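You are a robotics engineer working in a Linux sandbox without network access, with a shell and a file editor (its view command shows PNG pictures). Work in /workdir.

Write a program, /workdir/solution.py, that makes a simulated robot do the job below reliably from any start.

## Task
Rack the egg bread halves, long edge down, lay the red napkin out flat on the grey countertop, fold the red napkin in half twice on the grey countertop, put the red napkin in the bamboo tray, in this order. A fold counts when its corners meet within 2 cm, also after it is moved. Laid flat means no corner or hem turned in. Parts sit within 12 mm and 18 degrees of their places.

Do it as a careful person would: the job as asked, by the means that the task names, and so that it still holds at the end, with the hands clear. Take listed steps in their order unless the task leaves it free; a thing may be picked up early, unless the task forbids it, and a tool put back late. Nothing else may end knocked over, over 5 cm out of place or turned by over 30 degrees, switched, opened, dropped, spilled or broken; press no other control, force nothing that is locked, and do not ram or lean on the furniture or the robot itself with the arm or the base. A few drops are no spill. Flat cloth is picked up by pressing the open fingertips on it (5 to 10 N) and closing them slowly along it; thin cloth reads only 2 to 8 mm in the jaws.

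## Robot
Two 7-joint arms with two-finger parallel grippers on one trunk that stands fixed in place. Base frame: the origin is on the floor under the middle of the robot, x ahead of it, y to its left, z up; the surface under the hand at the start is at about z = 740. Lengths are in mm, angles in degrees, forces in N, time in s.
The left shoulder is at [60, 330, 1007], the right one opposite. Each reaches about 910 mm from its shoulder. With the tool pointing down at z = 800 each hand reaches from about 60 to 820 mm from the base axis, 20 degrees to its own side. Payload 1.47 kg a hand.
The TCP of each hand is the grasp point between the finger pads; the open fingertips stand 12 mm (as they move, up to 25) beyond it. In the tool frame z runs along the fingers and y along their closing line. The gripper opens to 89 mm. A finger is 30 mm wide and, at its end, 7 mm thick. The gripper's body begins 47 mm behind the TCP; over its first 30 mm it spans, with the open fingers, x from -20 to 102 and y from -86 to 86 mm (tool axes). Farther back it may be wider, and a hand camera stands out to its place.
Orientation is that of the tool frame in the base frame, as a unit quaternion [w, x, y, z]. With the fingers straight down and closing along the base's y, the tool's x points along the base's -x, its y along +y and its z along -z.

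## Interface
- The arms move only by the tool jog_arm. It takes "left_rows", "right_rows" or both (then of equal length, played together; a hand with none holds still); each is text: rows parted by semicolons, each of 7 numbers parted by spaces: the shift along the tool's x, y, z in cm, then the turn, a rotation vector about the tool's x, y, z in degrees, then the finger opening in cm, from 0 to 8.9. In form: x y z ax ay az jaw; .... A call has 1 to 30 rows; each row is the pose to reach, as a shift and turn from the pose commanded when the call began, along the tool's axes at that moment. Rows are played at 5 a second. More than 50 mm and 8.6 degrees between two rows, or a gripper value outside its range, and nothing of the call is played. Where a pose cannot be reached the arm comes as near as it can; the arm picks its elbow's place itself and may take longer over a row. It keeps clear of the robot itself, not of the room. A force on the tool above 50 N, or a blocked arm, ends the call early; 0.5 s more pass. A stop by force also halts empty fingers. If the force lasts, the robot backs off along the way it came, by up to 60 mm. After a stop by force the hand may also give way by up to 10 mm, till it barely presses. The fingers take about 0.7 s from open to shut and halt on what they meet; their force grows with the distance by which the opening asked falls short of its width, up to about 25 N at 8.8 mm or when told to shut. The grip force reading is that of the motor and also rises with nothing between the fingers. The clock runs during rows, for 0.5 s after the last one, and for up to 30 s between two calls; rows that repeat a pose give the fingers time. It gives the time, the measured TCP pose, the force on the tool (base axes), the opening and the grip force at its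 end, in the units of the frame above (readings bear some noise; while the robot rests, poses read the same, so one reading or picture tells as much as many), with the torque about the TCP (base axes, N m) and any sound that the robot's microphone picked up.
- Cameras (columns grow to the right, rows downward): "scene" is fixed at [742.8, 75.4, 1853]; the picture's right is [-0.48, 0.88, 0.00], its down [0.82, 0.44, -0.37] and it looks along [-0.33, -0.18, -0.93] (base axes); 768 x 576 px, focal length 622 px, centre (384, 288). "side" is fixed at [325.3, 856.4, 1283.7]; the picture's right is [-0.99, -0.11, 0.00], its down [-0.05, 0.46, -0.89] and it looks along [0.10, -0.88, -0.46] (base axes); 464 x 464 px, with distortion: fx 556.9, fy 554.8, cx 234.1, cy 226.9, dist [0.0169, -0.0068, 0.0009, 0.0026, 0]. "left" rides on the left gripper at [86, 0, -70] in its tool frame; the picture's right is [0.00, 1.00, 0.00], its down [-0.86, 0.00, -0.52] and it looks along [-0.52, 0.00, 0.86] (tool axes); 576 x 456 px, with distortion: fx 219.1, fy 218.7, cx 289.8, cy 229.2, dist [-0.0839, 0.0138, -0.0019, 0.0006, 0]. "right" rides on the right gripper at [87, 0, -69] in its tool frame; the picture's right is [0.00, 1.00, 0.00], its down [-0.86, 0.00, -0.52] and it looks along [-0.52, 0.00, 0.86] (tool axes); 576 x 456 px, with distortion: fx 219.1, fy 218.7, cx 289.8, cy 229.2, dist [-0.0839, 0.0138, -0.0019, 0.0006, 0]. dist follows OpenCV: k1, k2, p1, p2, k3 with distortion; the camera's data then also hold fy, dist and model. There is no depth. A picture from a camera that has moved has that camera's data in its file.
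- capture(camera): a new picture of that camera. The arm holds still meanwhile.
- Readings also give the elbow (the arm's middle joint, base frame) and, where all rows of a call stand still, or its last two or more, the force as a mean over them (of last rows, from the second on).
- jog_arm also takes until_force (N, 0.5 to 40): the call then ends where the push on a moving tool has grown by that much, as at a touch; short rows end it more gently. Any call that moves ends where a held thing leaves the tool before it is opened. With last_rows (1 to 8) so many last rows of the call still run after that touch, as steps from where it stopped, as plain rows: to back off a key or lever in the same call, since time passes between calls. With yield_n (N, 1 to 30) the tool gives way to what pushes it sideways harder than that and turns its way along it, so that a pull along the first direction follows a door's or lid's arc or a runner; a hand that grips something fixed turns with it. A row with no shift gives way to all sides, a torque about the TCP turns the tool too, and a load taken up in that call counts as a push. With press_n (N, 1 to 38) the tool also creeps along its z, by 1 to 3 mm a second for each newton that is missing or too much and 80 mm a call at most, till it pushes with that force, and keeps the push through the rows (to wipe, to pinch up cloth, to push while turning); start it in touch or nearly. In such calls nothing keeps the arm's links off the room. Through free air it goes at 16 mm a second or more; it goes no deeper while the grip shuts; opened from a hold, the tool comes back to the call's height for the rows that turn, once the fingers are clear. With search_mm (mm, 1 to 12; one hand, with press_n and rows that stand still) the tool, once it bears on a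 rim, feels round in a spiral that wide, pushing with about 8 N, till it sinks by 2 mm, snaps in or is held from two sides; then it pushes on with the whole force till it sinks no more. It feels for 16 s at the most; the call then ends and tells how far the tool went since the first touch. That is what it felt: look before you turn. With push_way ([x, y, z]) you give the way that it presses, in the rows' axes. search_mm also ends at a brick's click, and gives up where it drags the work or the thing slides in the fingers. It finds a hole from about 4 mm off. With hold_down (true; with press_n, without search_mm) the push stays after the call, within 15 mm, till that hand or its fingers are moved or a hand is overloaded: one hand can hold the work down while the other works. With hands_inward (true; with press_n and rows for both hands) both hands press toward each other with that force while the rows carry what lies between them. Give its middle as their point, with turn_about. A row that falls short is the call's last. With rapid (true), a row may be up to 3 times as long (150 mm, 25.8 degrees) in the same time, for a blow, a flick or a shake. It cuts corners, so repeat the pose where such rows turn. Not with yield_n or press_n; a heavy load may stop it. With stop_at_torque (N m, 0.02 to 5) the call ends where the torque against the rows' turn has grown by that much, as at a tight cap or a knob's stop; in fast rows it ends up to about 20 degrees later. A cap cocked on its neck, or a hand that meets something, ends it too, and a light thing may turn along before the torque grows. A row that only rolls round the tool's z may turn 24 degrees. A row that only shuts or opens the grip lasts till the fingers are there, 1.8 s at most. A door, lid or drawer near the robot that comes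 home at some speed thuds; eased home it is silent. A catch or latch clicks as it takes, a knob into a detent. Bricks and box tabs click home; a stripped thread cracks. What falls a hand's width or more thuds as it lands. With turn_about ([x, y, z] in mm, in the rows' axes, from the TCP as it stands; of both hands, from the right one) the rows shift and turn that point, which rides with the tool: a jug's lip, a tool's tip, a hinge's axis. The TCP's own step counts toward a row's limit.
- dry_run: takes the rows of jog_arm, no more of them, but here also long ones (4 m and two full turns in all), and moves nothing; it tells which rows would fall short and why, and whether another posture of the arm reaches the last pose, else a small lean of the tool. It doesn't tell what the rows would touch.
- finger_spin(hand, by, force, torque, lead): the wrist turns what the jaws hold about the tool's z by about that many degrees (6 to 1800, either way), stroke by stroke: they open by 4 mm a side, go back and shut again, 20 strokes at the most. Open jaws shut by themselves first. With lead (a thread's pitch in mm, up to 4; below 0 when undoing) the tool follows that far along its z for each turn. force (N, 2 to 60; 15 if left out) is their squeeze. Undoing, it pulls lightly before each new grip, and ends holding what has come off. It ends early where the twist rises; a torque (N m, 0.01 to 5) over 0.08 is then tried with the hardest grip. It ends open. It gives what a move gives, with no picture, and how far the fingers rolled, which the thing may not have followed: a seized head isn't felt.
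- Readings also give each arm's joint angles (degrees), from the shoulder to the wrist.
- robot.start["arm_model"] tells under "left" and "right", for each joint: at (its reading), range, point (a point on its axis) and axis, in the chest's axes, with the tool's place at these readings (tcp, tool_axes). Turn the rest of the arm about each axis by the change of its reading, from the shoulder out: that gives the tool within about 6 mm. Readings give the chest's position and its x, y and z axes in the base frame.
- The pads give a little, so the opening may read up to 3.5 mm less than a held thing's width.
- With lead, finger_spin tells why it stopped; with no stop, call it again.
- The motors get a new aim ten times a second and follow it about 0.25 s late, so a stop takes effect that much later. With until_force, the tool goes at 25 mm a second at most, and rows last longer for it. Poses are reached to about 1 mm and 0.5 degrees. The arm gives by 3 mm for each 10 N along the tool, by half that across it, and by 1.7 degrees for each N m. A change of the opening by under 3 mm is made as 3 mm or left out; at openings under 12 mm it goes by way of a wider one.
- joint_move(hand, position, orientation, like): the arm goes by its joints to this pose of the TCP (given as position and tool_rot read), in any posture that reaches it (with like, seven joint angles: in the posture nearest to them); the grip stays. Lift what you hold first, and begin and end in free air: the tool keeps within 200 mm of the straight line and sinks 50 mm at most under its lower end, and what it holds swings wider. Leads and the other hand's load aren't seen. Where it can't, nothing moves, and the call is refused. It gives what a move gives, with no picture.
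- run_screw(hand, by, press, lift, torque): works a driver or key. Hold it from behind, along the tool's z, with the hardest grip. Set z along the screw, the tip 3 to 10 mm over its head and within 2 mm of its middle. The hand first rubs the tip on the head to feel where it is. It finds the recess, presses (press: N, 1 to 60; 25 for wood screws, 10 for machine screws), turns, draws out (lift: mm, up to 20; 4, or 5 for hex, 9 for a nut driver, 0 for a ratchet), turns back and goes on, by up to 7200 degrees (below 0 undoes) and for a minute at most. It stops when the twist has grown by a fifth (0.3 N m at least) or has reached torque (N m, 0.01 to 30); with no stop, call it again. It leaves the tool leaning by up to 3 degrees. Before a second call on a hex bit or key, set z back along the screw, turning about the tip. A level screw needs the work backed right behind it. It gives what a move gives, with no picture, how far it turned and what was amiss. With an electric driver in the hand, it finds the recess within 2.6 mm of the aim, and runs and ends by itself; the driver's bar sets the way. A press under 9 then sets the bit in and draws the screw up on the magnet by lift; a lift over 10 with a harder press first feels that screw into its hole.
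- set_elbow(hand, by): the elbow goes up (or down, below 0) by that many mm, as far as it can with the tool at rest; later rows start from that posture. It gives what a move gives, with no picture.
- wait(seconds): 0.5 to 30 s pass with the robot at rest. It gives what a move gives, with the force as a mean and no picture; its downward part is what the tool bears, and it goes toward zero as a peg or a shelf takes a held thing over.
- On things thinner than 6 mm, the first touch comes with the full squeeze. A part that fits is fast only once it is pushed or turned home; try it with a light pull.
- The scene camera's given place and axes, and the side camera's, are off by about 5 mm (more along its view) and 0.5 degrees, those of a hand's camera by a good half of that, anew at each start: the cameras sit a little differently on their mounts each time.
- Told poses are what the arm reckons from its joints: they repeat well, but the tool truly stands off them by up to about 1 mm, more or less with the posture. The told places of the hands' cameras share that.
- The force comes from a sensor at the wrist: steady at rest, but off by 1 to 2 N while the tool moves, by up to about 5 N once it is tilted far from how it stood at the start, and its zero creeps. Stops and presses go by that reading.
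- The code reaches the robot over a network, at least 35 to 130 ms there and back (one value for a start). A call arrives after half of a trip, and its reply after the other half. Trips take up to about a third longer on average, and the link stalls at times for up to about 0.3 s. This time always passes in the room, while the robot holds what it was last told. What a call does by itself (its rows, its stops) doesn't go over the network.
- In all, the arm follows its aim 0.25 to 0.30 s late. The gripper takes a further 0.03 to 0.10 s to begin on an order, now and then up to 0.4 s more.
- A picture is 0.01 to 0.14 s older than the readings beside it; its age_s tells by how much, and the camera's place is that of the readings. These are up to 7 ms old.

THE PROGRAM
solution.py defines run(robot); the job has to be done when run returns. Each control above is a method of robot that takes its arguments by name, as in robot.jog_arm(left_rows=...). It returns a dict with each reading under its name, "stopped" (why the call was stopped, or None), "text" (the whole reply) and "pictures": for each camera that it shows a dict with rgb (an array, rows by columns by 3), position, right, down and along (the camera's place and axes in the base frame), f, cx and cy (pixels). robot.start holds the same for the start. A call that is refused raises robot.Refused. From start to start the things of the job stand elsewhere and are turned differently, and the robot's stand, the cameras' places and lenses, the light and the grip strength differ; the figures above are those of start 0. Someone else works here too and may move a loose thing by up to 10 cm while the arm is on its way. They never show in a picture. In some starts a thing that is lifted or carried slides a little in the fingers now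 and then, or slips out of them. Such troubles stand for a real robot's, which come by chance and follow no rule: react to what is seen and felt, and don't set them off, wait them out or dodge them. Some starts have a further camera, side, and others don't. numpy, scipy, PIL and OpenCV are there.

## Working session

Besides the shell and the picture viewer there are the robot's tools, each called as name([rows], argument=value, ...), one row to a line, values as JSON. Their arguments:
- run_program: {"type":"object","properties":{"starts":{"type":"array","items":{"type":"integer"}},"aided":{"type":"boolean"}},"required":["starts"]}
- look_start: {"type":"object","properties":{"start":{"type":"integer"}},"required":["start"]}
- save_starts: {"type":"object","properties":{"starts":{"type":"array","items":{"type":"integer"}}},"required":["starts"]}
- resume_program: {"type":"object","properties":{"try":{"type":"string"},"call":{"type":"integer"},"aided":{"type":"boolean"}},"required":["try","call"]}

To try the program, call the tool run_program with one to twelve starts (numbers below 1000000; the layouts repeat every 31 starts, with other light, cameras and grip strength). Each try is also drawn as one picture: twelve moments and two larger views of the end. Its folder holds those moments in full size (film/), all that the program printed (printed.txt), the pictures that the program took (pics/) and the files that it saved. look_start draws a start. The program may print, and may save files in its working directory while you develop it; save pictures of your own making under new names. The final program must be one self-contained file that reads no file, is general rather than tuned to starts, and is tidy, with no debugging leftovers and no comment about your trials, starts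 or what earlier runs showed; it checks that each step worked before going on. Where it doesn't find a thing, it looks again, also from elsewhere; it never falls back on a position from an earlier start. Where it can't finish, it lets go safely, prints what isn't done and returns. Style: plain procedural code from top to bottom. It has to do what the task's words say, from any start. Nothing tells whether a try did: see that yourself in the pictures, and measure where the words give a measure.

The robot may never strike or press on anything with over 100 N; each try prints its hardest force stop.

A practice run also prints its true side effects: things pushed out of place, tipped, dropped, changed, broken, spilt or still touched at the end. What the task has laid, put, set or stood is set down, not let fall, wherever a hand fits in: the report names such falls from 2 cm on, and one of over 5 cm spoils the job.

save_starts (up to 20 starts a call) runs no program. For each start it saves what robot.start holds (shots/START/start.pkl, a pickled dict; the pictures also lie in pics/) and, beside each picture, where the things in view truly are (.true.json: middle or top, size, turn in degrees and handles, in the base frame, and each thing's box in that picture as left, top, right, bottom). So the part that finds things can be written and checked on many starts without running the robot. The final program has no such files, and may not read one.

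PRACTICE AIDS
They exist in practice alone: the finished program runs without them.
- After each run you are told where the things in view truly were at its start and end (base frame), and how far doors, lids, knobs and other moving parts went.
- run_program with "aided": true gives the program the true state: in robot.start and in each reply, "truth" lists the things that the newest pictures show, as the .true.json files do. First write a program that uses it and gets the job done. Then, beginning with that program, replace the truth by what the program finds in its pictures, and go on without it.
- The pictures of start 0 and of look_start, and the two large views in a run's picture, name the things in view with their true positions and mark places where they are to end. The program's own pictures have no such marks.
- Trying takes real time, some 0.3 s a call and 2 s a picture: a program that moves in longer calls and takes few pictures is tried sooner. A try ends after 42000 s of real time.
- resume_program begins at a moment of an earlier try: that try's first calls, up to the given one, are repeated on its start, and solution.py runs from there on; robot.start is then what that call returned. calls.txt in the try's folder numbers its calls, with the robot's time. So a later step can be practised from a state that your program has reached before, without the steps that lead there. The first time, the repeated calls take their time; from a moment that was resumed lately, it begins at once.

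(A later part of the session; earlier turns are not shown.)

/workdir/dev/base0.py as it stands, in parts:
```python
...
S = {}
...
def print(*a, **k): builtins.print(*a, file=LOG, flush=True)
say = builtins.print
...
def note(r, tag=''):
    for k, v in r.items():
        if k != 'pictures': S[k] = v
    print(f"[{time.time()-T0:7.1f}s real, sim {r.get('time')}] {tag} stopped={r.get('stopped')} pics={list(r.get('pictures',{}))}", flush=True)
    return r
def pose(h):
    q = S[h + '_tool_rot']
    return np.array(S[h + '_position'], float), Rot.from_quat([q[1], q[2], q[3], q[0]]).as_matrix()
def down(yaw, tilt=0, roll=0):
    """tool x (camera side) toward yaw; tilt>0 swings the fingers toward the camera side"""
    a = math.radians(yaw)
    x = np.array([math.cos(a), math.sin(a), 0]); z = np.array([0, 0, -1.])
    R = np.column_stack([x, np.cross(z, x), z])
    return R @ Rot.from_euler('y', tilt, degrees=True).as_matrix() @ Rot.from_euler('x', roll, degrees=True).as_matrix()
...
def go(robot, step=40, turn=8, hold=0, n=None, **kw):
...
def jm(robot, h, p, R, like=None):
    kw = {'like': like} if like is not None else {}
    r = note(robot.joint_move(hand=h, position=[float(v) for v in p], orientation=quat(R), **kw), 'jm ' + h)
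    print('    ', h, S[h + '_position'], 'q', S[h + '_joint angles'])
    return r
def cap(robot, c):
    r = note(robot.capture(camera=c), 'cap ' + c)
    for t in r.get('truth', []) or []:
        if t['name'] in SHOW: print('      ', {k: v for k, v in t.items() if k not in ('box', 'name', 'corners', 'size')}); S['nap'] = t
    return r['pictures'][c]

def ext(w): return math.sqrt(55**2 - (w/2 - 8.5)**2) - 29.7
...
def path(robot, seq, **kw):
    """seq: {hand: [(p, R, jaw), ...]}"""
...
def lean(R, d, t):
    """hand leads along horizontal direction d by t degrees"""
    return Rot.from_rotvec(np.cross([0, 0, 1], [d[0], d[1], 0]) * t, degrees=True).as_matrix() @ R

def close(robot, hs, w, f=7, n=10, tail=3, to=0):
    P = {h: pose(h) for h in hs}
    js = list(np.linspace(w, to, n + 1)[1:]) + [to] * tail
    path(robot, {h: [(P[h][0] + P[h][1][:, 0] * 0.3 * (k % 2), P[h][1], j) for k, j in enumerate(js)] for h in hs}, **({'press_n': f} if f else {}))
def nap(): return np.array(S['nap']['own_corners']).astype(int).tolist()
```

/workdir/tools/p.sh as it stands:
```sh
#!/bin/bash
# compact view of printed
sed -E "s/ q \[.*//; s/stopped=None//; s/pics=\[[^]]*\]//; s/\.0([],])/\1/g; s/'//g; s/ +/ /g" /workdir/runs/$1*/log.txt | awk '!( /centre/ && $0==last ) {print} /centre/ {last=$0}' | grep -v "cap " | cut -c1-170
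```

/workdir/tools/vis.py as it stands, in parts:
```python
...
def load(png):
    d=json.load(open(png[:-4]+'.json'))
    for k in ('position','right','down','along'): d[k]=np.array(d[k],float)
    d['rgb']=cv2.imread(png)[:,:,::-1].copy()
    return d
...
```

```bash
cd /workdir; cat /tmp/summ.txt | head -80; cat shots/0/pics/000_scene.true.json
```

```text
== 0 ['scene', 'right', 'left', 'side'] [389.6, 37.4, 1078.2] [474.9, -417.9, 1033.4] [0.0, -0.0, 1006.9] [ 742.8   75.4 1853. ]
    toast rack [685.0, -398.0, 761.0] [112.0, 128.0, 42.0] -78.0   
    egg bread half [324.0, -199.0, 748.0] [93.0, 49.0, 17.0] 51.0   
    egg bread half [438.0, -300.0, 748.0] [93.0, 49.0, 17.0] 13.0   
    egg bread half [690.0, -153.0, 748.0] [93.0, 49.0, 17.0] -110.0   
    egg bread half [582.0, -242.0, 748.0] [93.0, 49.0, 17.0] -88.0   
    red napkin [486.0, -54.0, 755.0] None None 0.37 796.0 [[443.0, -83.0, 741.0], [381.0, -41.0, 755.0], [501.0, 114.0, 741.0], [588.0, -142.0, 741.0]]
    grey countertop [548.0, 153.0, 740.0] [1473.0, 680.0] 90.0   
    napkin tray [336.0, -463.0, 745.0] [210.0, 210.0] -91.0   
    bamboo tray [336.0, -463.0, 755.0] [220.0, 220.0, 30.0] -91.0   
== 1 ['scene', 'right', 'left', 'side'] [453.3, 93.7, 988.8] [461.5, -268.5, 1005.2] [-0.1, -0.1, 1007.0] [ 556.6  394.8 1868.9]
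    toast rack [621.0, -436.0, 761.0] [112.0, 128.0, 42.0] 73.0   
    egg bread half [324.0, -228.0, 748.0] [93.0, 49.0, 17.0] 98.0   
    egg bread half [421.0, -214.0, 748.0] [93.0, 49.0, 17.0] -92.0   
    egg bread half [563.0, -163.0, 748.0] [93.0, 49.0, 17.0] -90.0   
    egg bread half [652.0, -291.0, 748.0] [93.0, 49.0, 17.0] -59.0   
    red napkin [562.0, 29.0, 755.0] None None 0.32 797.0 [[536.0, -14.0, 741.0], [471.0, -16.0, 756.0], [493.0, 132.0, 741.0], [649.0, 20.0, 741.0]]
    grey countertop [598.0, 203.0, 740.0] [1473.0, 680.0] 90.0   
    napkin tray [400.0, -410.0, 745.0] [210.0, 210.0] -90.0   
    bamboo tray [400.0, -410.0, 755.0] [220.0, 220.0, 30.0] -90.0   
== 2 ['scene', 'right', 'left', 'side'] [391.0, 27.2, 1059.6] [425.2, -322.5, 1016.2] [-0.0, 0.1, 1006.9] [ 458.1   84.3 1904.1]
    toast rack [723.0, -414.0, 761.0] [112.0, 128.0, 42.0] 27.0   
    egg bread half [360.0, -208.0, 748.0] [93.0, 49.0, 17.0] 59.0   
    egg bread half [456.0, -247.0, 748.0] [93.0, 49.0, 17.0] 84.0   
    egg bread half [708.0, -230.0, 748.0] [93.0, 49.0, 17.0] -76.0   
    egg bread half [554.0, -209.0, 748.0] [93.0, 49.0, 17.0] 19.0   
    red napkin [571.0, -47.0, 754.0] None None 0.36 794.0 [[523.0, -76.0, 740.0], [475.0, -7.0, 741.0], [631.0, 27.0, 747.0], [643.0, -168.0, 741.0]]
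    grey countertop [648.0, 153.0, 740.0] [1473.0, 680.0] 90.0   
    napkin tray [496.0, -434.0, 745.0] [210.0, 210.0] -86.0   
    bamboo tray [496.0, -434.0, 755.0] [220.0, 220.0, 30.0] -86.0   
== 3 ['scene', 'right', 'left', 'side'] [385.0, 71.8, 1059.4] [420.7, -256.6, 1015.3] [-0.1, -0.1, 1007.1] [ 567.9  -89.5 1938.8]
    toast rack [643.0, -430.0, 761.0] [112.0, 128.0, 42.0] 127.0   
    egg bread half [313.0, -189.0, 748.0] [93.0, 49.0, 17.0] -99.0   
    egg bread half [408.0, -180.0, 748.0] [93.0, 49.0, 17.0] -85.0   
    egg bread half [528.0, -209.0, 748.0] [93.0, 49.0, 17.0] -68.0   
    egg bread half [773.0, -177.0, 748.0] [93.0, 49.0, 17.0] -26.0   
    red napkin [534.0, -13.0, 755.0] None None 0.3 794.0 [[507.0, -57.0, 741.0], [440.0, -12.0, 755.0], [468.0, 53.0, 741.0], [662.0, -64.0, 741.0]]
    grey countertop [598.0, 203.0, 740.0] [1473.0, 680.0] 90.0   
    napkin tray [420.0, -406.0, 745.0] [210.0, 210.0] -88.0   
    bamboo tray [420.0, -406.0, 755.0] [220.0, 220.0, 30.0] -88.0   
== 4 ['scene', 'right', 'left', 'side'] [388.5, 49.1, 1057.7] [479.5, -318.1, 1026.8] [-0.0, 0.1, 1006.9] [ 564.7 -384.1 1875.7]
    toast rack [690.0, -427.0, 761.0] [112.0, 128.0, 42.0] -7.0   
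    egg bread half [413.0, -158.0, 748.0] [93.0, 49.0, 17.0] 2.0   
    egg bread half [326.0, -59.0, 748.0] [93.0, 49.0, 17.0] 105.0   
    egg bread half [700.0, -228.0, 748.0] [93.0, 49.0, 17.0] 6.0   
    egg bread half [559.0, -235.0, 748.0] [93.0, 49.0, 17.0] 115.0   
    red napkin [524.0, 42.0, 755.0] None None 0.33 796.0 [[500.0, -5.0, 741.0], [424.0, 37.0, 741.0], [461.0, 136.0, 741.0], [643.0, 17.0, 741.0]]
    grey countertop [598.0, 203.0, 740.0] [1473.0, 680.0] 90.0   
    napkin tray [438.0, -414.0, 745.0] [210.0, 210.0] -89.0   
    bamboo tray [438.0, -414.0, 755.0] [220.0, 220.0, 30.0] -89.0   
== 5 ['scene', 'right', 'left', 'side'] [492.2, 22.3, 1006.3] [428.6, -453.2, 1036.9] [-0.1, -0.1, 1007.0] [ 765.4 -272.1 1868.8]
    toast rack [616.0, -468.0, 761.0] [112.0, 128.0, 42.0] 153.0   
    egg bread half [291.0, -273.0, 748.0] [93.0, 49.0, 17.0] -6.0   
    egg bread half [304.0, -159.0, 748.0] [93.0, 49.0, 17.0] -178.0   
    egg bread half [506.0, -291.0, 748.0] [93.0, 49.0, 17.0] -176.0   
    egg bread half [687.0, -311.0, 748.0] [93.0, 49.0, 17.0] 112.0   
    red napkin [478.0, -71.0, 757.0] None None 0.32 804.0 [[436.0, -106.0, 741.0], [381.0, -45.0, 750.0], [435.0, 17.0, 741.0], [585.0, -148.0, 741.0]]
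    grey countertop [548.0, 153.0, 740.0] [1473.0, 680.0] 90.0   
    napkin tray [369.0, -458.0, 745.0] [210.0, 210.0] -91.0   
    bamboo tray [369.0, -458.0, 755.0] [220.0, 220.0, 30.0] -91.0   
== 6 ['scene', 'right', 'left', 'side'] [440.0, 142.9, 1051.7] [407.5, -218.3, 1066.3] [0.1, -0.0, 1007.0] [ 267.7   56.3 1931.4]
    toast rack [694.0, -312.0, 761.0] [112.0, 128.0, 42.0] 120.0   
    egg bread half [295.0, -9.0, 748.0] [93.0, 49.0, 17.0] 20.0   
    egg bread half [312.0, -163.0, 748.0] [93.0, 49.0, 17.0] -110.0   
    egg bread half [406.0, -141.0, 748.0] [93.0, 49.0, 17.0] 106.0   
    egg bread half [604.0, -139.0, 748.0] [93.0, 49.0, 17.0] -81.0   
    red napkin [477.0, 77.0, 753.0] None None 0.38 787.0 [[436.0, 42.0, 741.0], [382.0, 112.0, 741.0], [465.0, 225.0, 741.0], [607.0, -10.0, 741.0]]
    grey countertop [548.0, 253.0, 740.0] [1473.0, 680.0] 90.0   
    napkin tray [329.0, -362.0, 745.0] [210.0, 210.0] -88.0   
    bamboo tray [329.0, -362.0, 755.0] [220.0, 220.0, 30.0] -88.0   
== 7 ['scene', 'right', 'left', 'side'] [448.2, 114.6, 1044.4] [421.7, -327.5, 1031.7] [-0.0, 0.2, 1007.1] [ 866.5 -283.  1889.4]
    toast rack [823.0, -426.0, 761.0] [112.0, 128.0, 42.0] 41.0   
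    egg bread half [359.0, -239.0, 748.0] [93.0, 49.0, 17.0] -83.0   
    egg bread half [472.0, -265.0, 748.0] [93.0, 49.0, 17.0] -86.0   
    egg bread half [754.0, -176.0, 748.0] [93.0, 49.0, 17.0] 57.0   
    egg bread half [576.0, -264.0, 748.0] [93.0, 49.0, 17.0] -101.0   
    red napkin [531.0, -44.0, 757.0] None None 0.33 800.0 [[488.0, -86.0, 741.0], [437.0, 0.0, 755.0], [553.0, 21.0, 741.0], [614.0, -151.0, 741.0]]
    grey countertop [648.0, 153.0, 740.0] [1473.0, 680.0] 90.0   
    napkin tray [458.0, -453.0, 745.0] [210.0, 210.0] -90.0   
    bamboo tray [458.0, -453.0, 755.0] [220.0, 220.0, 30.0] -90.0   
{"time_s": 0.0, "things": [{"name": "toast rack", "centre": [685.0, -398.0, 761.0], "size": [112.0, 128.0, 42.0], "yaw": -78.0, "tilt": 0, "foot_top_z": [740.0, 782.0], "box": [125, 341, 208, 422]}, {"name": "egg bread half", "centre": [324.0, -199.0, 748.0], "size": [93.0, 49.0, 17.0], "yaw": 51.0, "tilt": 0, "foot_top_z": [740.0, 757.0], "box": [342, 244, 380, 292]}, {"name": "egg bread half", "centre": [438.0, -300.0, 748.0], "size": [93.0, 49.0, 17.0], "yaw": 13.0, "tilt": 0, "foot_top_z": [740.0, 757.0], "box": [265, 268, 304, 317]}, {"name": "egg bread half", "centre": [690.0, -153.0, 748.0], "size": [93.0, 49.0, 17.0], "yaw": -110.0, "tilt": 0, "foot_top_z": [740.0, 757.0], "box": [254, 420, 306, 477]}, {"name": "egg bread half", "centre": [582.0, -242.0, 748.0], "size": [93.0, 49.0, 17.0], "yaw": -88.0, "tilt": 0, "foot_top_z": [740.0, 757.0], "box": [243, 349, 298, 393]}, {"name": "red napkin", "centre": [486.0, -54.0, 755.0], "corners": [[373.0, -81.0, 750.0], [588.0, -142.0, 741.0], [616.0, 6.0, 763.0], [501.0, 114.0, 741.0]], "top_z": 796.0, "own_corners": [[443.0, -83.0, 741.0], [381.0, -41.0, 755.0], [501.0, 114.0, 741.0], [588.0, -142.0, 741.0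]], "lies_open": 0.37, "box": [317, 316, 465, 455]}, {"name": "grey countertop", "top": [548.0, 153.0, 740.0], "size": [1473.0, 680.0], "yaw": 90.0}, {"name": "napkin tray", "top": [336.0, -463.0, 745.0], "size": [210.0, 210.0], "yaw": -91.0}, {"name": "bamboo tray", "centre": [336.0, -463.0, 755.0], "size": [220.0, 220.0, 30.0], "yaw": -91.0, "tilt": 0, "foot_top_z": [740.0, 770.0], "box": [167, 149, 315, 280]}]}
```

```bash
cd /workdir; cat dev/e5.py dev/e6.py; cat runs/009_start0/calls.txt | tail -30
```

```text
def run(robot):
    resume(robot)
    go(robot, left=([660, 247, 950], down(90)), right=([660, -47, 950], down(-90)), step=25, hold=2)
    xs = np.linspace(660, 440, 13)[1:]; zs = np.linspace(950, 772, 13)[1:]; ts = np.linspace(0, 25, 13)[1:]
    d = [-1, 0]
    path(robot, {'left': [([x, 247, z], lean(down(90), d, t), 0) for x, z, t in zip(xs, zs, ts)], 'right': [([x, -47, z], lean(down(-90), d, t), 0) for x, z, t in zip(xs, zs, ts)]})
    cap(robot, 'side')
    go(robot, left=([390, 247, 769], None), right=([390, -47, 769], None), step=15)
    cap(robot, 'side')
    go(robot, left=([390, 247, 773], None, 18), right=([390, -47, 773], None, 18), hold=2)
    go(robot, left=([360, 247, 820], None), right=([360, -47, 820], None), step=20)
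    cap(robot, 'side')
    go(robot, left=([480, 400, 950], down(0)), right=([460, 100, 900], down(0), 50))
    cap(robot, 'right')
    C = np.array(S['nap']['own_corners']); c = np.array([C[:, 0].mean() - 82, C[:, 1].mean()])
    pinch(robot, {'right': (c, 0)}, w=50)
    cap(robot, 'right')
    go(robot, right=([c[0], 200, 950], down(0)), step=20, hold=2)
    cap(robot, 'side'); cap(robot, 'right'); cap(robot, 'left')
    ys = np.linspace(200, -20, 13)[1:]; d = [0, -1]
    path(robot, {'right': [([c[0], y, z], lean(down(0), d, t), 0) for y, z, t in zip(ys, zs, ts)]})
    cap(robot, 'side')
    go(robot, right=([c[0], -70, 771], None), step=15)
    cap(robot, 'side'); cap(robot, 'right')
    go(robot, right=([c[0], -70, 775], None, 22), hold=2)
    go(robot, right=([c[0], -100, 820], None), step=20)
    go(robot, right=([c[0], -20, 900], down(0), 50))
    cap(robot, 'side'); cap(robot, 'right')
def run(robot):
    resume(robot)
    for A, w, f in (([505, 98], 84, 8), ([505, 98], 56, 5), ([505, 190], 56, 14)):
        go(robot, right=([*A, 800], down(0), w), step=50)
        go(robot, right=([*A, 740 + ext(w) + 3], down(0), w))
        go(robot, right=(None, None, w), hold=2, press_n=f)
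        close(robot, ['right'], w, f)
        a = S['right_opening'], S['right_grasp_force']
        cap(robot, 'right')
        go(robot, right=(pose('right')[0] + [0, 0, 50], None), step=15)
        cap(robot, 'right')
        say(A, w, f, a, S['right_opening'], nap())
        go(robot, right=([*A, 766], None), step=20)
        go(robot, right=(None, None, w + 5), n=3, press_n=3)
39 59.8 s capture
40 63.1 s jog_arm
41 66.0 s jog_arm
42 70.2 s jog_arm
43 70.4 s capture
44 71.9 s jog_arm
45 72.1 s capture
46 73.4 s jog_arm
47 76.3 s jog_arm
48 76.5 s capture
49 79.6 s jog_arm
50 79.8 s capture
51 81.5 s jog_arm
52 83.0 s jog_arm
53 90.1 s jog_arm
54 90.3 s capture
55 93.6 s jog_arm
56 93.7 s capture
57 93.9 s capture
58 94.0 s capture
59 97.2 s jog_arm
60 97.4 s capture
61 99.0 s jog_arm
62 99.1 s capture
63 99.3 s capture
64 100.6 s jog_arm
65 101.9 s jog_arm
66 103.4 s jog_arm
67 103.6 s capture
68 103.7 s capture
```

View /workdir/start0/pics/000_scene.png

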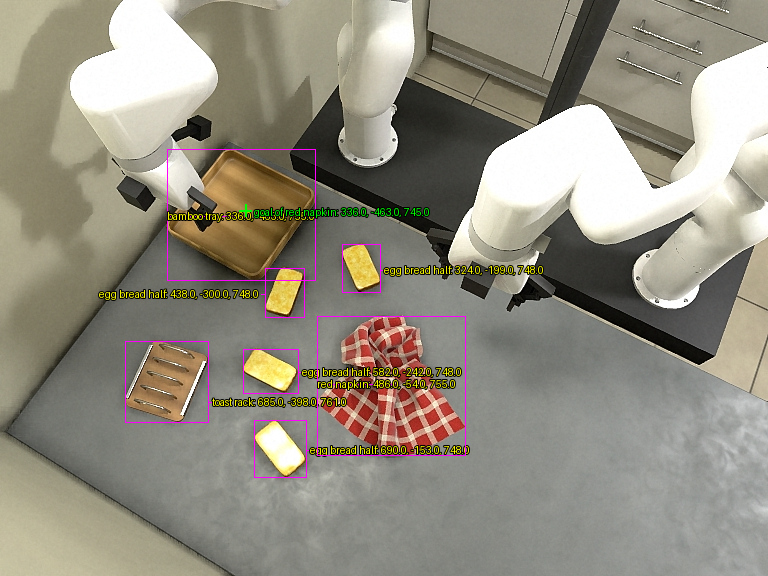

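```bash
cd /workdir; cat > solution.py <<'E'
import time, os
def run(robot):
    t=time.time()
    robot.wait(seconds=10)
    print('t0',round(t%10000,1),'t1',round(time.time()%10000,1), os.getpid(), os.getcwd(), os.cpu_count())
E
```

```text
(no output)
```

run_program(starts=[0,1,2,3,4,5], aided=true)

```text
start 0: the program ran to its end; ended at 11 s after 1 calls; force stops 0; side effects: none; picture: runs/013_start0/film.png
truly, at the start (base frame, mm): toast rack middle [685.0, -398.0, 761.0], turned -78.0 degrees; egg bread half middle [324.0, -199.0, 748.0], turned 51.0 degrees; egg bread half middle [438.0, -300.0, 748.0], turned 13.0 degrees; egg bread half middle [690.0, -153.0, 748.0], turned -110.0 degrees; egg bread half middle [582.0, -242.0, 748.0], turned -88.0 degrees; red napkin middle [486.0, -54.0, 755.0], its own corners [[443.0, -83.0, 741.0], [381.0, -41.0, 755.0], [501.0, 114.0, 741.0], [588.0, -142.0, 741.0]], 37% lying open; grey countertop top [548.0, 153.0, 740.0], turned 90.0 degrees; napkin tray top [336.0, -463.0, 745.0], turned -91.0 degrees; bamboo tray middle [336.0, -463.0, 755.0], turned -91.0 degrees
truly, at the end (base frame, mm): toast rack middle [685.0, -398.0, 761.0], turned -78.0 degrees; egg bread half middle [324.0, -199.0, 748.0], turned 51.0 degrees; egg bread half middle [438.0, -300.0, 748.0], turned 13.0 degrees; egg bread half middle [690.0, -153.0, 748.0], turned -110.0 degrees; egg bread half middle [582.0, -242.0, 748.0], turned -88.0 degrees; red napkin middle [486.0, -54.0, 755.0], its own corners [[443.0, -83.0, 741.0], [381.0, -41.0, 755.0], [501.0, 114.0, 741.0], [588.0, -142.0, 741.0]], 37% lying open; grey countertop top [548.0, 153.0, 740.0], turned 90.0 degrees; napkin tray top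 [336.0, -463.0, 745.0], turned -91.0 degrees; bamboo tray middle [336.0, -463.0, 755.0], turned -91.0 degrees
t0 3719.9 t1 3746.1 2369 /workdir/runs/013_start0 2

start 1: the program ran to its end; ended at 11 s after 1 calls; force stops 0; side effects: none; picture: runs/013_start1/film.png
truly, at the start (base frame, mm): toast rack middle [621.0, -436.0, 761.0], turned 73.0 degrees; egg bread half middle [324.0, -228.0, 748.0], turned 98.0 degrees; egg bread half middle [421.0, -214.0, 748.0], turned -92.0 degrees; egg bread half middle [563.0, -163.0, 748.0], turned -90.0 degrees; egg bread half middle [652.0, -291.0, 748.0], turned -59.0 degrees; red napkin middle [562.0, 29.0, 755.0], its own corners [[536.0, -14.0, 741.0], [471.0, -16.0, 756.0], [493.0, 132.0, 741.0], [649.0, 20.0, 741.0]], 32% lying open; grey countertop top [598.0, 203.0, 740.0], turned 90.0 degrees; napkin tray top [400.0, -410.0, 745.0], turned -90.0 degrees; bamboo tray middle [400.0, -410.0, 755.0], turned -90.0 degrees
truly, at the end (base frame, mm): toast rack middle [621.0, -436.0, 761.0], turned 73.0 degrees; egg bread half middle [324.0, -228.0, 748.0], turned 98.0 degrees; egg bread half middle [421.0, -214.0, 748.0], turned -92.0 degrees; egg bread half middle [563.0, -163.0, 748.0], turned -90.0 degrees; egg bread half middle [652.0, -291.0, 748.0], turned -59.0 degrees; red napkin middle [562.0, 29.0, 755.0], its own corners [[536.0, -14.0, 741.0], [471.0, -16.0, 756.0], [493.0, 132.0, 741.0], [649.0, 20.0, 741.0]], 32% lying open; grey countertop top [598.0, 203.0, 740.0], turned 90.0 degrees; napkin tray top [400.0, -410.0, 745.0], turned -90.0 degrees; bamboo tray middle [400.0, -410.0, 755.0], turned -90.0 degrees
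t0 3720.0 t1 3746.4 2377 /workdir/runs/013_start1 2

start 2: the program ran to its end; ended at 11 s after 1 calls; force stops 0; side effects: none; picture: runs/013_start2/film.png
truly, at the start (base frame, mm): toast rack middle [723.0, -414.0, 761.0], turned 27.0 degrees; egg bread half middle [360.0, -208.0, 748.0], turned 59.0 degrees; egg bread half middle [456.0, -247.0, 748.0], turned 84.0 degrees; egg bread half middle [708.0, -230.0, 748.0], turned -76.0 degrees; egg bread half middle [554.0, -209.0, 748.0], turned 19.0 degrees; red napkin middle [571.0, -47.0, 754.0], its own corners [[523.0, -76.0, 740.0], [475.0, -7.0, 741.0], [631.0, 27.0, 747.0], [643.0, -168.0, 741.0]], 36% lying open; grey countertop top [648.0, 153.0, 740.0], turned 90.0 degrees; napkin tray top [496.0, -434.0, 745.0], turned -86.0 degrees; bamboo tray middle [496.0, -434.0, 755.0], turned -86.0 degrees
truly, at the end (base frame, mm): toast rack middle [723.0, -414.0, 761.0], turned 27.0 degrees; egg bread half middle [360.0, -208.0, 748.0], turned 59.0 degrees; egg bread half middle [456.0, -247.0, 748.0], turned 84.0 degrees; egg bread half middle [708.0, -230.0, 748.0], turned -76.0 degrees; egg bread half middle [554.0, -209.0, 748.0], turned 19.0 degrees; red napkin middle [571.0, -47.0, 754.0], its own corners [[523.0, -76.0, 740.0], [475.0, -7.0, 741.0], [631.0, 27.0, 747.0], [643.0, -168.0, 741.0]], 36% lying open; grey countertop top [648.0, 153.0, 740.0], turned 90.0 degrees; napkin tray top [496.0, -434.0, 745.0], turned -86.0 degrees; bamboo tray middle [496.0, -434.0, 755.0], turned -86.0 degrees
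t0 3720.1 t1 3748.5 2383 /workdir/runs/013_start2 2

start 3: the program ran to its end; ended at 11 s after 1 calls; force stops 0; side effects: none; picture: runs/013_start3/film.png
truly, at the start (base frame, mm): toast rack middle [643.0, -430.0, 761.0], turned 127.0 degrees; egg bread half middle [313.0, -189.0, 748.0], turned -99.0 degrees; egg bread half middle [408.0, -180.0, 748.0], turned -85.0 degrees; egg bread half middle [528.0, -209.0, 748.0], turned -68.0 degrees; egg bread half middle [773.0, -177.0, 748.0], turned -26.0 degrees; red napkin middle [534.0, -13.0, 755.0], its own corners [[507.0, -57.0, 741.0], [440.0, -12.0, 755.0], [468.0, 53.0, 741.0], [662.0, -64.0, 741.0]], 30% lying open; grey countertop top [598.0, 203.0, 740.0], turned 90.0 degrees; napkin tray top [420.0, -406.0, 745.0], turned -88.0 degrees; bamboo tray middle [420.0, -406.0, 755.0], turned -88.0 degrees
truly, at the end (base frame, mm): toast rack middle [643.0, -430.0, 761.0], turned 127.0 degrees; egg bread half middle [313.0, -189.0, 748.0], turned -99.0 degrees; egg bread half middle [408.0, -180.0, 748.0], turned -85.0 degrees; egg bread half middle [528.0, -209.0, 748.0], turned -68.0 degrees; egg bread half middle [773.0, -177.0, 748.0], turned -26.0 degrees; red napkin middle [534.0, -13.0, 755.0], its own corners [[507.0, -57.0, 741.0], [440.0, -12.0, 755.0], [468.0, 53.0, 741.0], [662.0, -64.0, 741.0]], 30% lying open; grey countertop top [598.0, 203.0, 740.0], turned 90.0 degrees; napkin tray top [420.0, -406.0, 745.0], turned -88.0 degrees; bamboo tray middle [420.0, -406.0, 755.0], turned -88.0 degrees
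t0 3720.5 t1 3747.6 2388 /workdir/runs/013_start3 2

start 4: the program ran to its end; ended at 11 s after 1 calls; force stops 0; side effects: none; picture: runs/013_start4/film.png
truly, at the start (base frame, mm): toast rack middle [690.0, -427.0, 761.0], turned -7.0 degrees; egg bread half middle [413.0, -158.0, 748.0], turned 2.0 degrees; egg bread half middle [326.0, -59.0, 748.0], turned 105.0 degrees; egg bread half middle [700.0, -228.0, 748.0], turned 6.0 degrees; egg bread half middle [559.0, -235.0, 748.0], turned 115.0 degrees; red napkin middle [524.0, 42.0, 755.0], its own corners [[500.0, -5.0, 741.0], [424.0, 37.0, 741.0], [461.0, 136.0, 741.0], [643.0, 17.0, 741.0]], 33% lying open; grey countertop top [598.0, 203.0, 740.0], turned 90.0 degrees; napkin tray top [438.0, -414.0, 745.0], turned -89.0 degrees; bamboo tray middle [438.0, -414.0, 755.0], turned -89.0 degrees
truly, at the end (base frame, mm): toast rack middle [690.0, -427.0, 761.0], turned -7.0 degrees; egg bread half middle [413.0, -158.0, 748.0], turned 2.0 degrees; egg bread half middle [326.0, -59.0, 748.0], turned 105.0 degrees; egg bread half middle [700.0, -228.0, 748.0], turned 6.0 degrees; egg bread half middle [559.0, -235.0, 748.0], turned 115.0 degrees; red napkin middle [524.0, 42.0, 755.0], its own corners [[500.0, -5.0, 741.0], [424.0, 37.0, 741.0], [461.0, 136.0, 741.0], [643.0, 17.0, 741.0]], 33% lying open; grey countertop top [598.0, 203.0, 740.0], turned 90.0 degrees; napkin tray top [438.0, -414.0, 745.0], turned -89.0 degrees; bamboo tray middle [438.0, -414.0, 755.0], turned -89.0 degrees
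t0 3720.7 t1 3746.9 2391 /workdir/runs/013_start4 2

start 5: the program ran to its end; ended at 11 s after 1 calls; force stops 0; side effects: none; picture: runs/013_start5/film.png
truly, at the start (base frame, mm): toast rack middle [616.0, -468.0, 761.0], turned 153.0 degrees; egg bread half middle [291.0, -273.0, 748.0], turned -6.0 degrees; egg bread half middle [304.0, -159.0, 748.0], turned -178.0 degrees; egg bread half middle [506.0, -291.0, 748.0], turned -176.0 degrees; egg bread half middle [687.0, -311.0, 748.0], turned 112.0 degrees; red napkin middle [478.0, -71.0, 757.0], its own corners [[436.0, -106.0, 741.0], [381.0, -45.0, 750.0], [435.0, 17.0, 741.0], [585.0, -148.0, 741.0]], 32% lying open; grey countertop top [548.0, 153.0, 740.0], turned 90.0 degrees; napkin tray top [369.0, -458.0, 745.0], turned -91.0 degrees; bamboo tray middle [369.0, -458.0, 755.0], turned -91.0 degrees
truly, at the end (base frame, mm): toast rack middle [616.0, -468.0, 761.0], turned 153.0 degrees; egg bread half middle [291.0, -273.0, 748.0], turned -6.0 degrees; egg bread half middle [304.0, -159.0, 748.0], turned -178.0 degrees; egg bread half middle [506.0, -291.0, 748.0], turned -176.0 degrees; egg bread half middle [687.0, -311.0, 748.0], turned 112.0 degrees; red napkin middle [478.0, -71.0, 757.0], its own corners [[436.0, -106.0, 741.0], [381.0, -45.0, 750.0], [435.0, 17.0, 741.0], [585.0, -148.0, 741.0]], 32% lying open; grey countertop top [548.0, 153.0, 740.0], turned 90.0 degrees; napkin tray top [369.0, -458.0, 745.0], turned -91.0 degrees; bamboo tray middle [369.0, -458.0, 755.0], turned -91.0 degrees
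t0 3717.5 t1 3744.9 2351 /workdir/runs/013_start5 2
```

```bash
cd /workdir; python3 - <<'E'
import json,pickle,numpy as np
for s in (0,31,1,32):
    d=json.load(open(f'shots/{s}/pics/000_scene.true.json'))
    print(s,[ (t['own_corners'],t['lies_open']) for t in d['things'] if 'own_corners' in t])
st=pickle.load(open('shots/0/start.pkl','rb'))
for h in ('left','right'):
    print(h,st['arm_model'][h])
print([k for k in st])
E
cat dev/e3.py; sed -n 1,32p runs/009_start0/calls.txt | tr '\n' ';'; cat dev/e4.py
```

```text
0 [([[443.0, -83.0, 741.0], [381.0, -41.0, 755.0], [501.0, 114.0, 741.0], [588.0, -142.0, 741.0]], 0.37)]
31 [([[443.0, -83.0, 741.0], [381.0, -41.0, 755.0], [501.0, 114.0, 741.0], [588.0, -142.0, 741.0]], 0.37)]
1 [([[536.0, -14.0, 741.0], [471.0, -16.0, 756.0], [493.0, 132.0, 741.0], [649.0, 20.0, 741.0]], 0.32)]
32 [([[536.0, -14.0, 741.0], [471.0, -16.0, 756.0], [493.0, 132.0, 741.0], [649.0, 20.0, 741.0]], 0.32)]
left {'at': [32.67, -7.34, 8.25, 106.57, 1.08, 80.86, -139.39], 'range': [[-175.0, 175.0], [-116.0, 118.0], [-175.0, 175.0], [-3.0, 181.0], [-175.0, 175.0], [-95.0, 178.0], [-175.0, 175.0]], 'point': [[60.0, 330.0, 0.0], [60.0, 330.0, 0.0], [28.5, 350.2, 290.6], [67.8, 316.0, 297.2], [332.7, 86.4, 318.3], [332.7, 86.4, 318.3], [390.1, 37.0, 221.1]], 'axis': [[0.0, 0.0, -1.0], [0.5399, 0.8418, 0.0], [0.1075, -0.0689, -0.9918], [0.6541, 0.7562, 0.0183], [-0.7483, 0.6434, 0.1616], [0.6519, 0.7583, -0.0002], [0.0023, -0.0017, 1.0]], 'slides': [False, False, False, False, False, False, False], 'tcp': [389.7, 37.3, 71.3], 'tool_axes': [[-1.0, 0.0014, 0.0023], [0.0014, 1.0, 0.0017], [-0.0023, 0.0017, -1.0]]}
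right {'at': [-58.14, -14.6, 41.36, 117.2, 9.97, 74.05, 159.62], 'range': [[-175.0, 175.0], [-116.0, 118.0], [-175.0, 175.0], [-3.0, 181.0], [-175.0, 175.0], [-95.0, 178.0], [-175.0, 175.0]], 'point': [[60.0, -330.0, 0.0], [60.0, -330.0, 0.0], [21.0, -267.3, 283.5], [70.6, -281.3, 293.5], [403.5, -391.2, 273.0], [403.5, -391.2, 273.0], [474.8, -417.8, 176.1]], 'axis': [[0.0, 0.0, 1.0], [0.8493, 0.5279, 0.0], [-0.1331, 0.2141, 0.9677], [0.2999, 0.9393, -0.1666], [0.901, -0.3363, -0.274], [0.3496, 0.9369, 0.0], [0.0008, -0.0003, -1.0]], 'slides': [False, False, False, False, False, False, False], 'tcp': [474.9, -417.9, 26.3], 'tool_axes': [[-1.0, 0.0014, -0.0008], [0.0014, 1.0, -0.0003], [0.0008, -0.0003, -1.0]]}
['stopped', 'text', 'time', 'left_position', 'left_tool_rot', 'left_force', 'left_torque', 'left_opening', 'left_grasp_force', 'left_joint angles', 'left_elbow', 'right_position', 'right_tool_rot', 'right_force', 'right_torque', 'right_opening', 'right_grasp_force', 'right_joint angles', 'right_elbow', 'chest position', 'chest axes', 'pictures', 'arm_model']
def run(robot):
    resume(robot)
    yl, yr = 238, -38
    go(robot, left=([270, yl, 1070], down(0)), right=([270, yr, 1070], down(0)), step=30, hold=2)
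    cap(robot, 'side')
    xs = np.linspace(270, 650, 17)[1:]; zs = np.linspace(1070, 775, 17)[1:]
    path(robot, {'left': [([x, yl, z], down(0), 0) for x, z in zip(xs, zs)], 'right': [([x, yr, z], down(0), 0) for x, z in zip(xs, zs)]})
    cap(robot, 'side'); cap(robot, 'scene')
    go(robot, left=([680, yl, 768], down(0)), right=([680, yr, 768], down(0)), step=15)
    cap(robot, 'left'); cap(robot, 'right')
    go(robot, left=([680, yl + 18, 768], down(0), 45), right=([680, yr - 18, 768], down(0), 45), n=4)
    cap(robot, 'left'); cap(robot, 'right')
    go(robot, left=([680, yl + 18, 850], down(0)), right=([680, yr - 18, 850], down(0)))
    cap(robot, 'left'); cap(robot, 'right')
    go(robot, left=([480, 400, 950], down(0)), right=([480, -220, 950], down(0)))
    cap(robot, 'scene'); cap(robot, 'side')
1 3.4 s joint_move;2 7.8 s joint_move;3 9.5 s jog_arm;4 10.8 s jog_arm;5 12.3 s jog_arm;6 19.6 s jog_arm;7 19.8 s capture;8 19.9 s capture;9 22.9 s jog_arm;10 23.0 s capture;11 23.2 s capture;12 24.5 s jog_arm;13 25.9 s jog_arm;14 27.2 s jog_arm;15 28.5 s jog_arm;16 29.8 s jog_arm;17 33.4 s jog_arm;18 33.5 s capture;19 37.5 s jog_arm;20 37.6 s capture;21 37.7 s capture;22 39.0 s jog_arm;23 39.1 s capture;24 39.3 s capture;25 40.8 s jog_arm;26 41.0 s capture;27 41.1 s capture;28 42.6 s jog_arm;29 42.7 s capture;30 42.9 s capture;31 45.3 s jog_arm;32 49.0 s jog_arm;def run(robot):
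    resume(robot)
    A = np.array([538, 247]); B = np.array([531, -47])
    go(robot, left=([*A, 850], down(89), 40), right=([*B, 850], down(-91), 40))
    cap(robot, 'left'); cap(robot, 'right')
    pinch(robot, {'left': (A, 89), 'right': (B, -91)})
    cap(robot, 'left'); cap(robot, 'right')
    go(robot, left=([440, 247, 960], down(90)), right=([440, -47, 960], down(-90)), step=20, hold=2)
    cap(robot, 'left'); cap(robot, 'side')
    xs = np.linspace(440, 640, 13)[1:]; zs = np.linspace(960, 772, 13)[1:]; ts = np.linspace(0, 25, 13)[1:]
    def R(yaw, t): return Rot.from_euler('y', t, degrees=True).as_matrix() @ down(yaw)
    path(robot, {'left': [([x, 247, z], R(90, t), 0) for x, z, t in zip(xs, zs, ts)], 'right': [([x, -47, z], R(-90, t), 0) for x, z, t in zip(xs, zs, ts)]})
    cap(robot, 'side')
    go(robot, left=([670, 247, 769], None), right=([670, -47, 769], None), step=15)
    cap(robot, 'side'); cap(robot, 'left')
    go(robot, left=([670, 247, 773], None, 18), right=([670, -47, 773], None, 18), hold=1)
    go(robot, left=([700, 247, 820], None), right=([700, -47, 820], None), step=20)
    cap(robot, 'side'); cap(robot, 'left')
    go(robot, left=([480, 400, 950], down(0)), right=([480, -220, 950], down(0)))
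    cap(robot, 'scene'); cap(robot, 'side')
```

```bash
cd /workdir; cat dev/e1.py dev/e2.py; tools/p.sh 006 | head -60
```

```text
def run(robot):
    note(robot.start, 'start')
    print(robot.start.get('truth'))
    r = robot.dry_run(right_rows='0 0 10 0 0 0 8.8; 0 0 10 0 0 -90 8.8; 0 0 10 0 0 90 8.8; -60 0 20 0 0 0 8.8')
    print(r['text']); print(list(r))
    jm(robot, 'right', [560, -330, 950], down(0), like=[0, 0, 0, 90, 0, 90, 0])
    jm(robot, 'left', [450, 50, 1000], down(-40), like=[40, 0, 0, 90, 0, 90, 0])
    cap(robot, 'right'); cap(robot, 'left')
    r = go(robot, right=([685, -398, 860], down(-6)))
    print(r['text'])
    cap(robot, 'right')
    go(robot, right=([685, -398, 830], down(-78)))
    cap(robot, 'right')
    go(robot, right=([582, -242, 800], down(-88), 65))
    cap(robot, 'right')
    r = go(robot, right=([582, -242, 745], down(-88), 65), until_force=4, step=5)
    print(r['text'])
    cap(robot, 'right'); cap(robot, 'side')
    go(robot, right=(pose('right')[0] + [0, 0, 7], None, 65))
    for j in (55, 51, 48, 45):
        go(robot, right=(None, None, j), hold=3)
    cap(robot, 'right')
    go(robot, right=([582, -242, 800], down(-88)))
    cap(robot, 'right'); cap(robot, 'side')
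    note(robot.wait(seconds=5), 'wait5')
def run(robot):
    note(robot.start, 'start')
    e1 = np.array([.79, -.61]); e2 = np.array([-.37, -.93])
    A = np.array([501, 114]) + 22 * e1 + 15 * e2
    B = np.array([588, -142]) + 18 * np.array([.21, .98]) + 13 * np.array([-.97, .26])
    go(robot, left=([*A, 850], down(52), 40), right=([*B, 850], down(-15), 40))
    pinch(robot, {'left': (A, 52), 'right': (B, -15)})
    cap(robot, 'left'); cap(robot, 'right')
    go(robot, left=([600, 170, 1120], down(0)), right=([600, -60, 1120], down(0)), step=35)
    cap(robot, 'scene'); cap(robot, 'side')
    for d in range(7):
        go(robot, left=([600, 180 + 10 * d, 1120], down(0)), right=([600, -60, 1120], down(0)), hold=2)
        if S['left_force'][1] < -1.5: break
    cap(robot, 'scene'); cap(robot, 'side'); cap(robot, 'left'); cap(robot, 'right')sed: can't read /workdir/runs/006*/log.txt: No such file or directory
```

```bash
cd /workdir; cat >> dev/base0.py <<'E'

import os
START = int(os.getcwd().split('start')[-1].split('_')[0])
def spread():
    C = np.array(S['nap']['own_corners'], float)
    return round(max(np.linalg.norm(a - b) for a in C for b in C))
def grab(robot, spots, w, f=7, n=10, z=740, shot=None):
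    go(robot, **{h: ([*p, z + ext(w) + 25], down(a), w) for h, (p, a) in spots.items()}, step=50)
    go(robot, **{h: ([*p, z + ext(w) + 4], down(a), w) for h, (p, a) in spots.items()}, step=30)
    go(robot, **{h: (None, None, w) for h in spots}, hold=2, press_n=f)
    close(robot, list(spots), w, f, n=n)
    return [S[h + '_opening'] for h in spots]
def prep0(robot):
    note(robot.start, 'start')
    jm(robot, 'right', [560, -330, 950], down(0), like=[0, 0, 0, 90, 0, 90, 0])
    jm(robot, 'left', [450, 150, 950], down(20), like=[40, 0, 0, 90, 0, 90, 0])
    A = np.array([501, 114]) + 22 * np.array([.79, -.61]) + 15 * np.array([-.37, -.93])
    B = np.array([588, -142]) + 18 * np.array([.21, .98]) + 13 * np.array([-.97, .26])
    go(robot, left=([*A, 850], down(52), 40), right=([*B, 850], down(-15), 40))
    say('corner', grab(robot, {'left': (A, 52), 'right': (B, -15)}, 40, n=5))
    go(robot, left=([500, 200, 1080], down(0)), right=([500, -38, 1080], down(0)), step=35)
    yl, yr = 238, -38
    go(robot, left=([270, yl, 1070], down(0)), right=([270, yr, 1070], down(0)), step=30, hold=2)
    xs = np.linspace(270, 650, 17)[1:]; zs = np.linspace(1070, 775, 17)[1:]
    path(robot, {'left': [([x, yl, z], down(0), 0) for x, z in zip(xs, zs)], 'right': [([x, yr, z], down(0), 0) for x, z in zip(xs, zs)]})
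    go(robot, left=([680, yl, 768], down(0)), right=([680, yr, 768], down(0)), step=15)
    go(robot, left=([680, yl + 18, 768], down(0), 45), right=([680, yr - 18, 768], down(0), 45), n=4)
    go(robot, left=([680, yl + 18, 850], down(0)), right=([680, yr - 18, 850], down(0)))
    go(robot, left=([538, 247, 850], down(89), 40), right=([531, -47, 850], down(-91), 40))
    cap(robot, 'side'); C = np.array(S['nap']['own_corners'], float)[:, :2]
    say('flat', S['nap']['lies_open'], nap())
    L = C[np.argsort(-C[:, 1])]; A = L[:2].mean(0) - [0, 15]; B = L[2:].mean(0) + [0, 15]
    say('f1', grab(robot, {'left': (A, 90), 'right': (B, -90)}, 40, n=5))
    yl, yr = A[1], B[1]
    go(robot, left=([660, yl, 950], down(90)), right=([660, yr, 950], down(-90)), step=25, hold=2)
    xs = np.linspace(660, 440, 13)[1:]; zs = np.linspace(950, 772, 13)[1:]; ts = np.linspace(0, 25, 13)[1:]
    d = [-1, 0]
    path(robot, {'left': [([x, yl, z], lean(down(90), d, t), 0) for x, z, t in zip(xs, zs, ts)], 'right': [([x, yr, z], lean(down(-90), d, t), 0) for x, z, t in zip(xs, zs, ts)]})
    go(robot, left=([390, yl, 769], None), right=([390, yr, 769], None), step=15)
    go(robot, left=([390, yl, 773], None, 18), right=([390, yr, 773], None, 18), hold=2)
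    go(robot, left=([360, yl, 820], None), right=([360, yr, 820], None), step=20)
    go(robot, left=([480, 420, 950], down(0)), right=([460, 100, 900], down(0), 50))
    cap(robot, 'right'); say('fold1', nap())
def lay(robot, h, end, d, hang, yaw, drag=50, tl=25, zend=772, shots=()):
    """carry to the start of the lay-down, lay down along d ending at end"""
    d = np.array(d, float); d /= np.linalg.norm(d); end = np.array(end, float)
    run = hang * 1.33; a = end - d * (run + drag); b = end - d * drag; top = 785 + hang
    go(robot, **{h: ([*a, top], down(yaw))}, step=25, hold=2)
    r1 = S[h + '_opening']
    for c in shots: cap(robot, c)
    K = np.linspace(0, 1, 13)[1:]
    path(robot, {h: [([*(a + (b - a) * k), top + (zend - top) * k], lean(down(yaw), d, tl * k), 0) for k in K]})
    go(robot, **{h: ([*end, zend - 2], None)}, step=15)
    r2 = S[h + '_opening']
    for c in shots: cap(robot, c)
    go(robot, **{h: ([*end, zend + 3], None, 24)}, hold=2)
    go(robot, **{h: ([*(end + 35 * d), zend + 55], None)}, step=20)
    return r1, r2
E
cat > dev/e7.py <<'E'
VAR = [(12, 40, 7, 10), (12, 70, 7, 10), (25, 84, 8, 10), (45, 84, 8, 10), (82, 84, 8, 10), (82, 70, 8, 10), (82, 60, 5, 10), (82, 84, 5, 10), (82, 84, 12, 10), (82, 78, 8, 20), (82, 50, 7, -2), (62, 76, 6, 10)]
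def run(robot):
    prep0(robot)
    off, w, f, n = VAR[START // 31 % 12]
    C = np.array(S['nap']['own_corners'], float); x0 = C[:, 0].mean() - 164; y0 = C[:, 1].mean()
    P = np.array([x0 + off, y0])
    a = grab(robot, {'right': (P, 0)}, w, f, n=abs(n) if n > 0 else 6)
    if n < 0:
        go(robot, right=(pose('right')[0] + [0, 0, 8], None, w), n=3)
        go(robot, right=([*P, 740 + ext(w) + 4], None, w))
        go(robot, right=(None, None, w), hold=2, press_n=f)
        close(robot, ['right'], w, f, n=6); a.append(S['right_opening'])
    cap(robot, 'right')
    go(robot, right=([*P, 860], None), step=20)
    cap(robot, 'right')
    d = np.array([-(82 - off), -82.]); hang = np.hypot(164 - off, 164) if off < 70 else 165
    yaw = 0
    r = lay(robot, 'right', [P[0] + 20, -60], d, hang, 0, shots=['side', 'left'])
    go(robot, right=([P[0] + 90, 20, 900], down(0), 50))
    cap(robot, 'side'); cap(robot, 'right')
    say('RESULT', (off, w, f, n), a, r, 'spread', spread(), nap())
E
cat dev/base0.py dev/e7.py > solution.py
```

```text
(no output)
```

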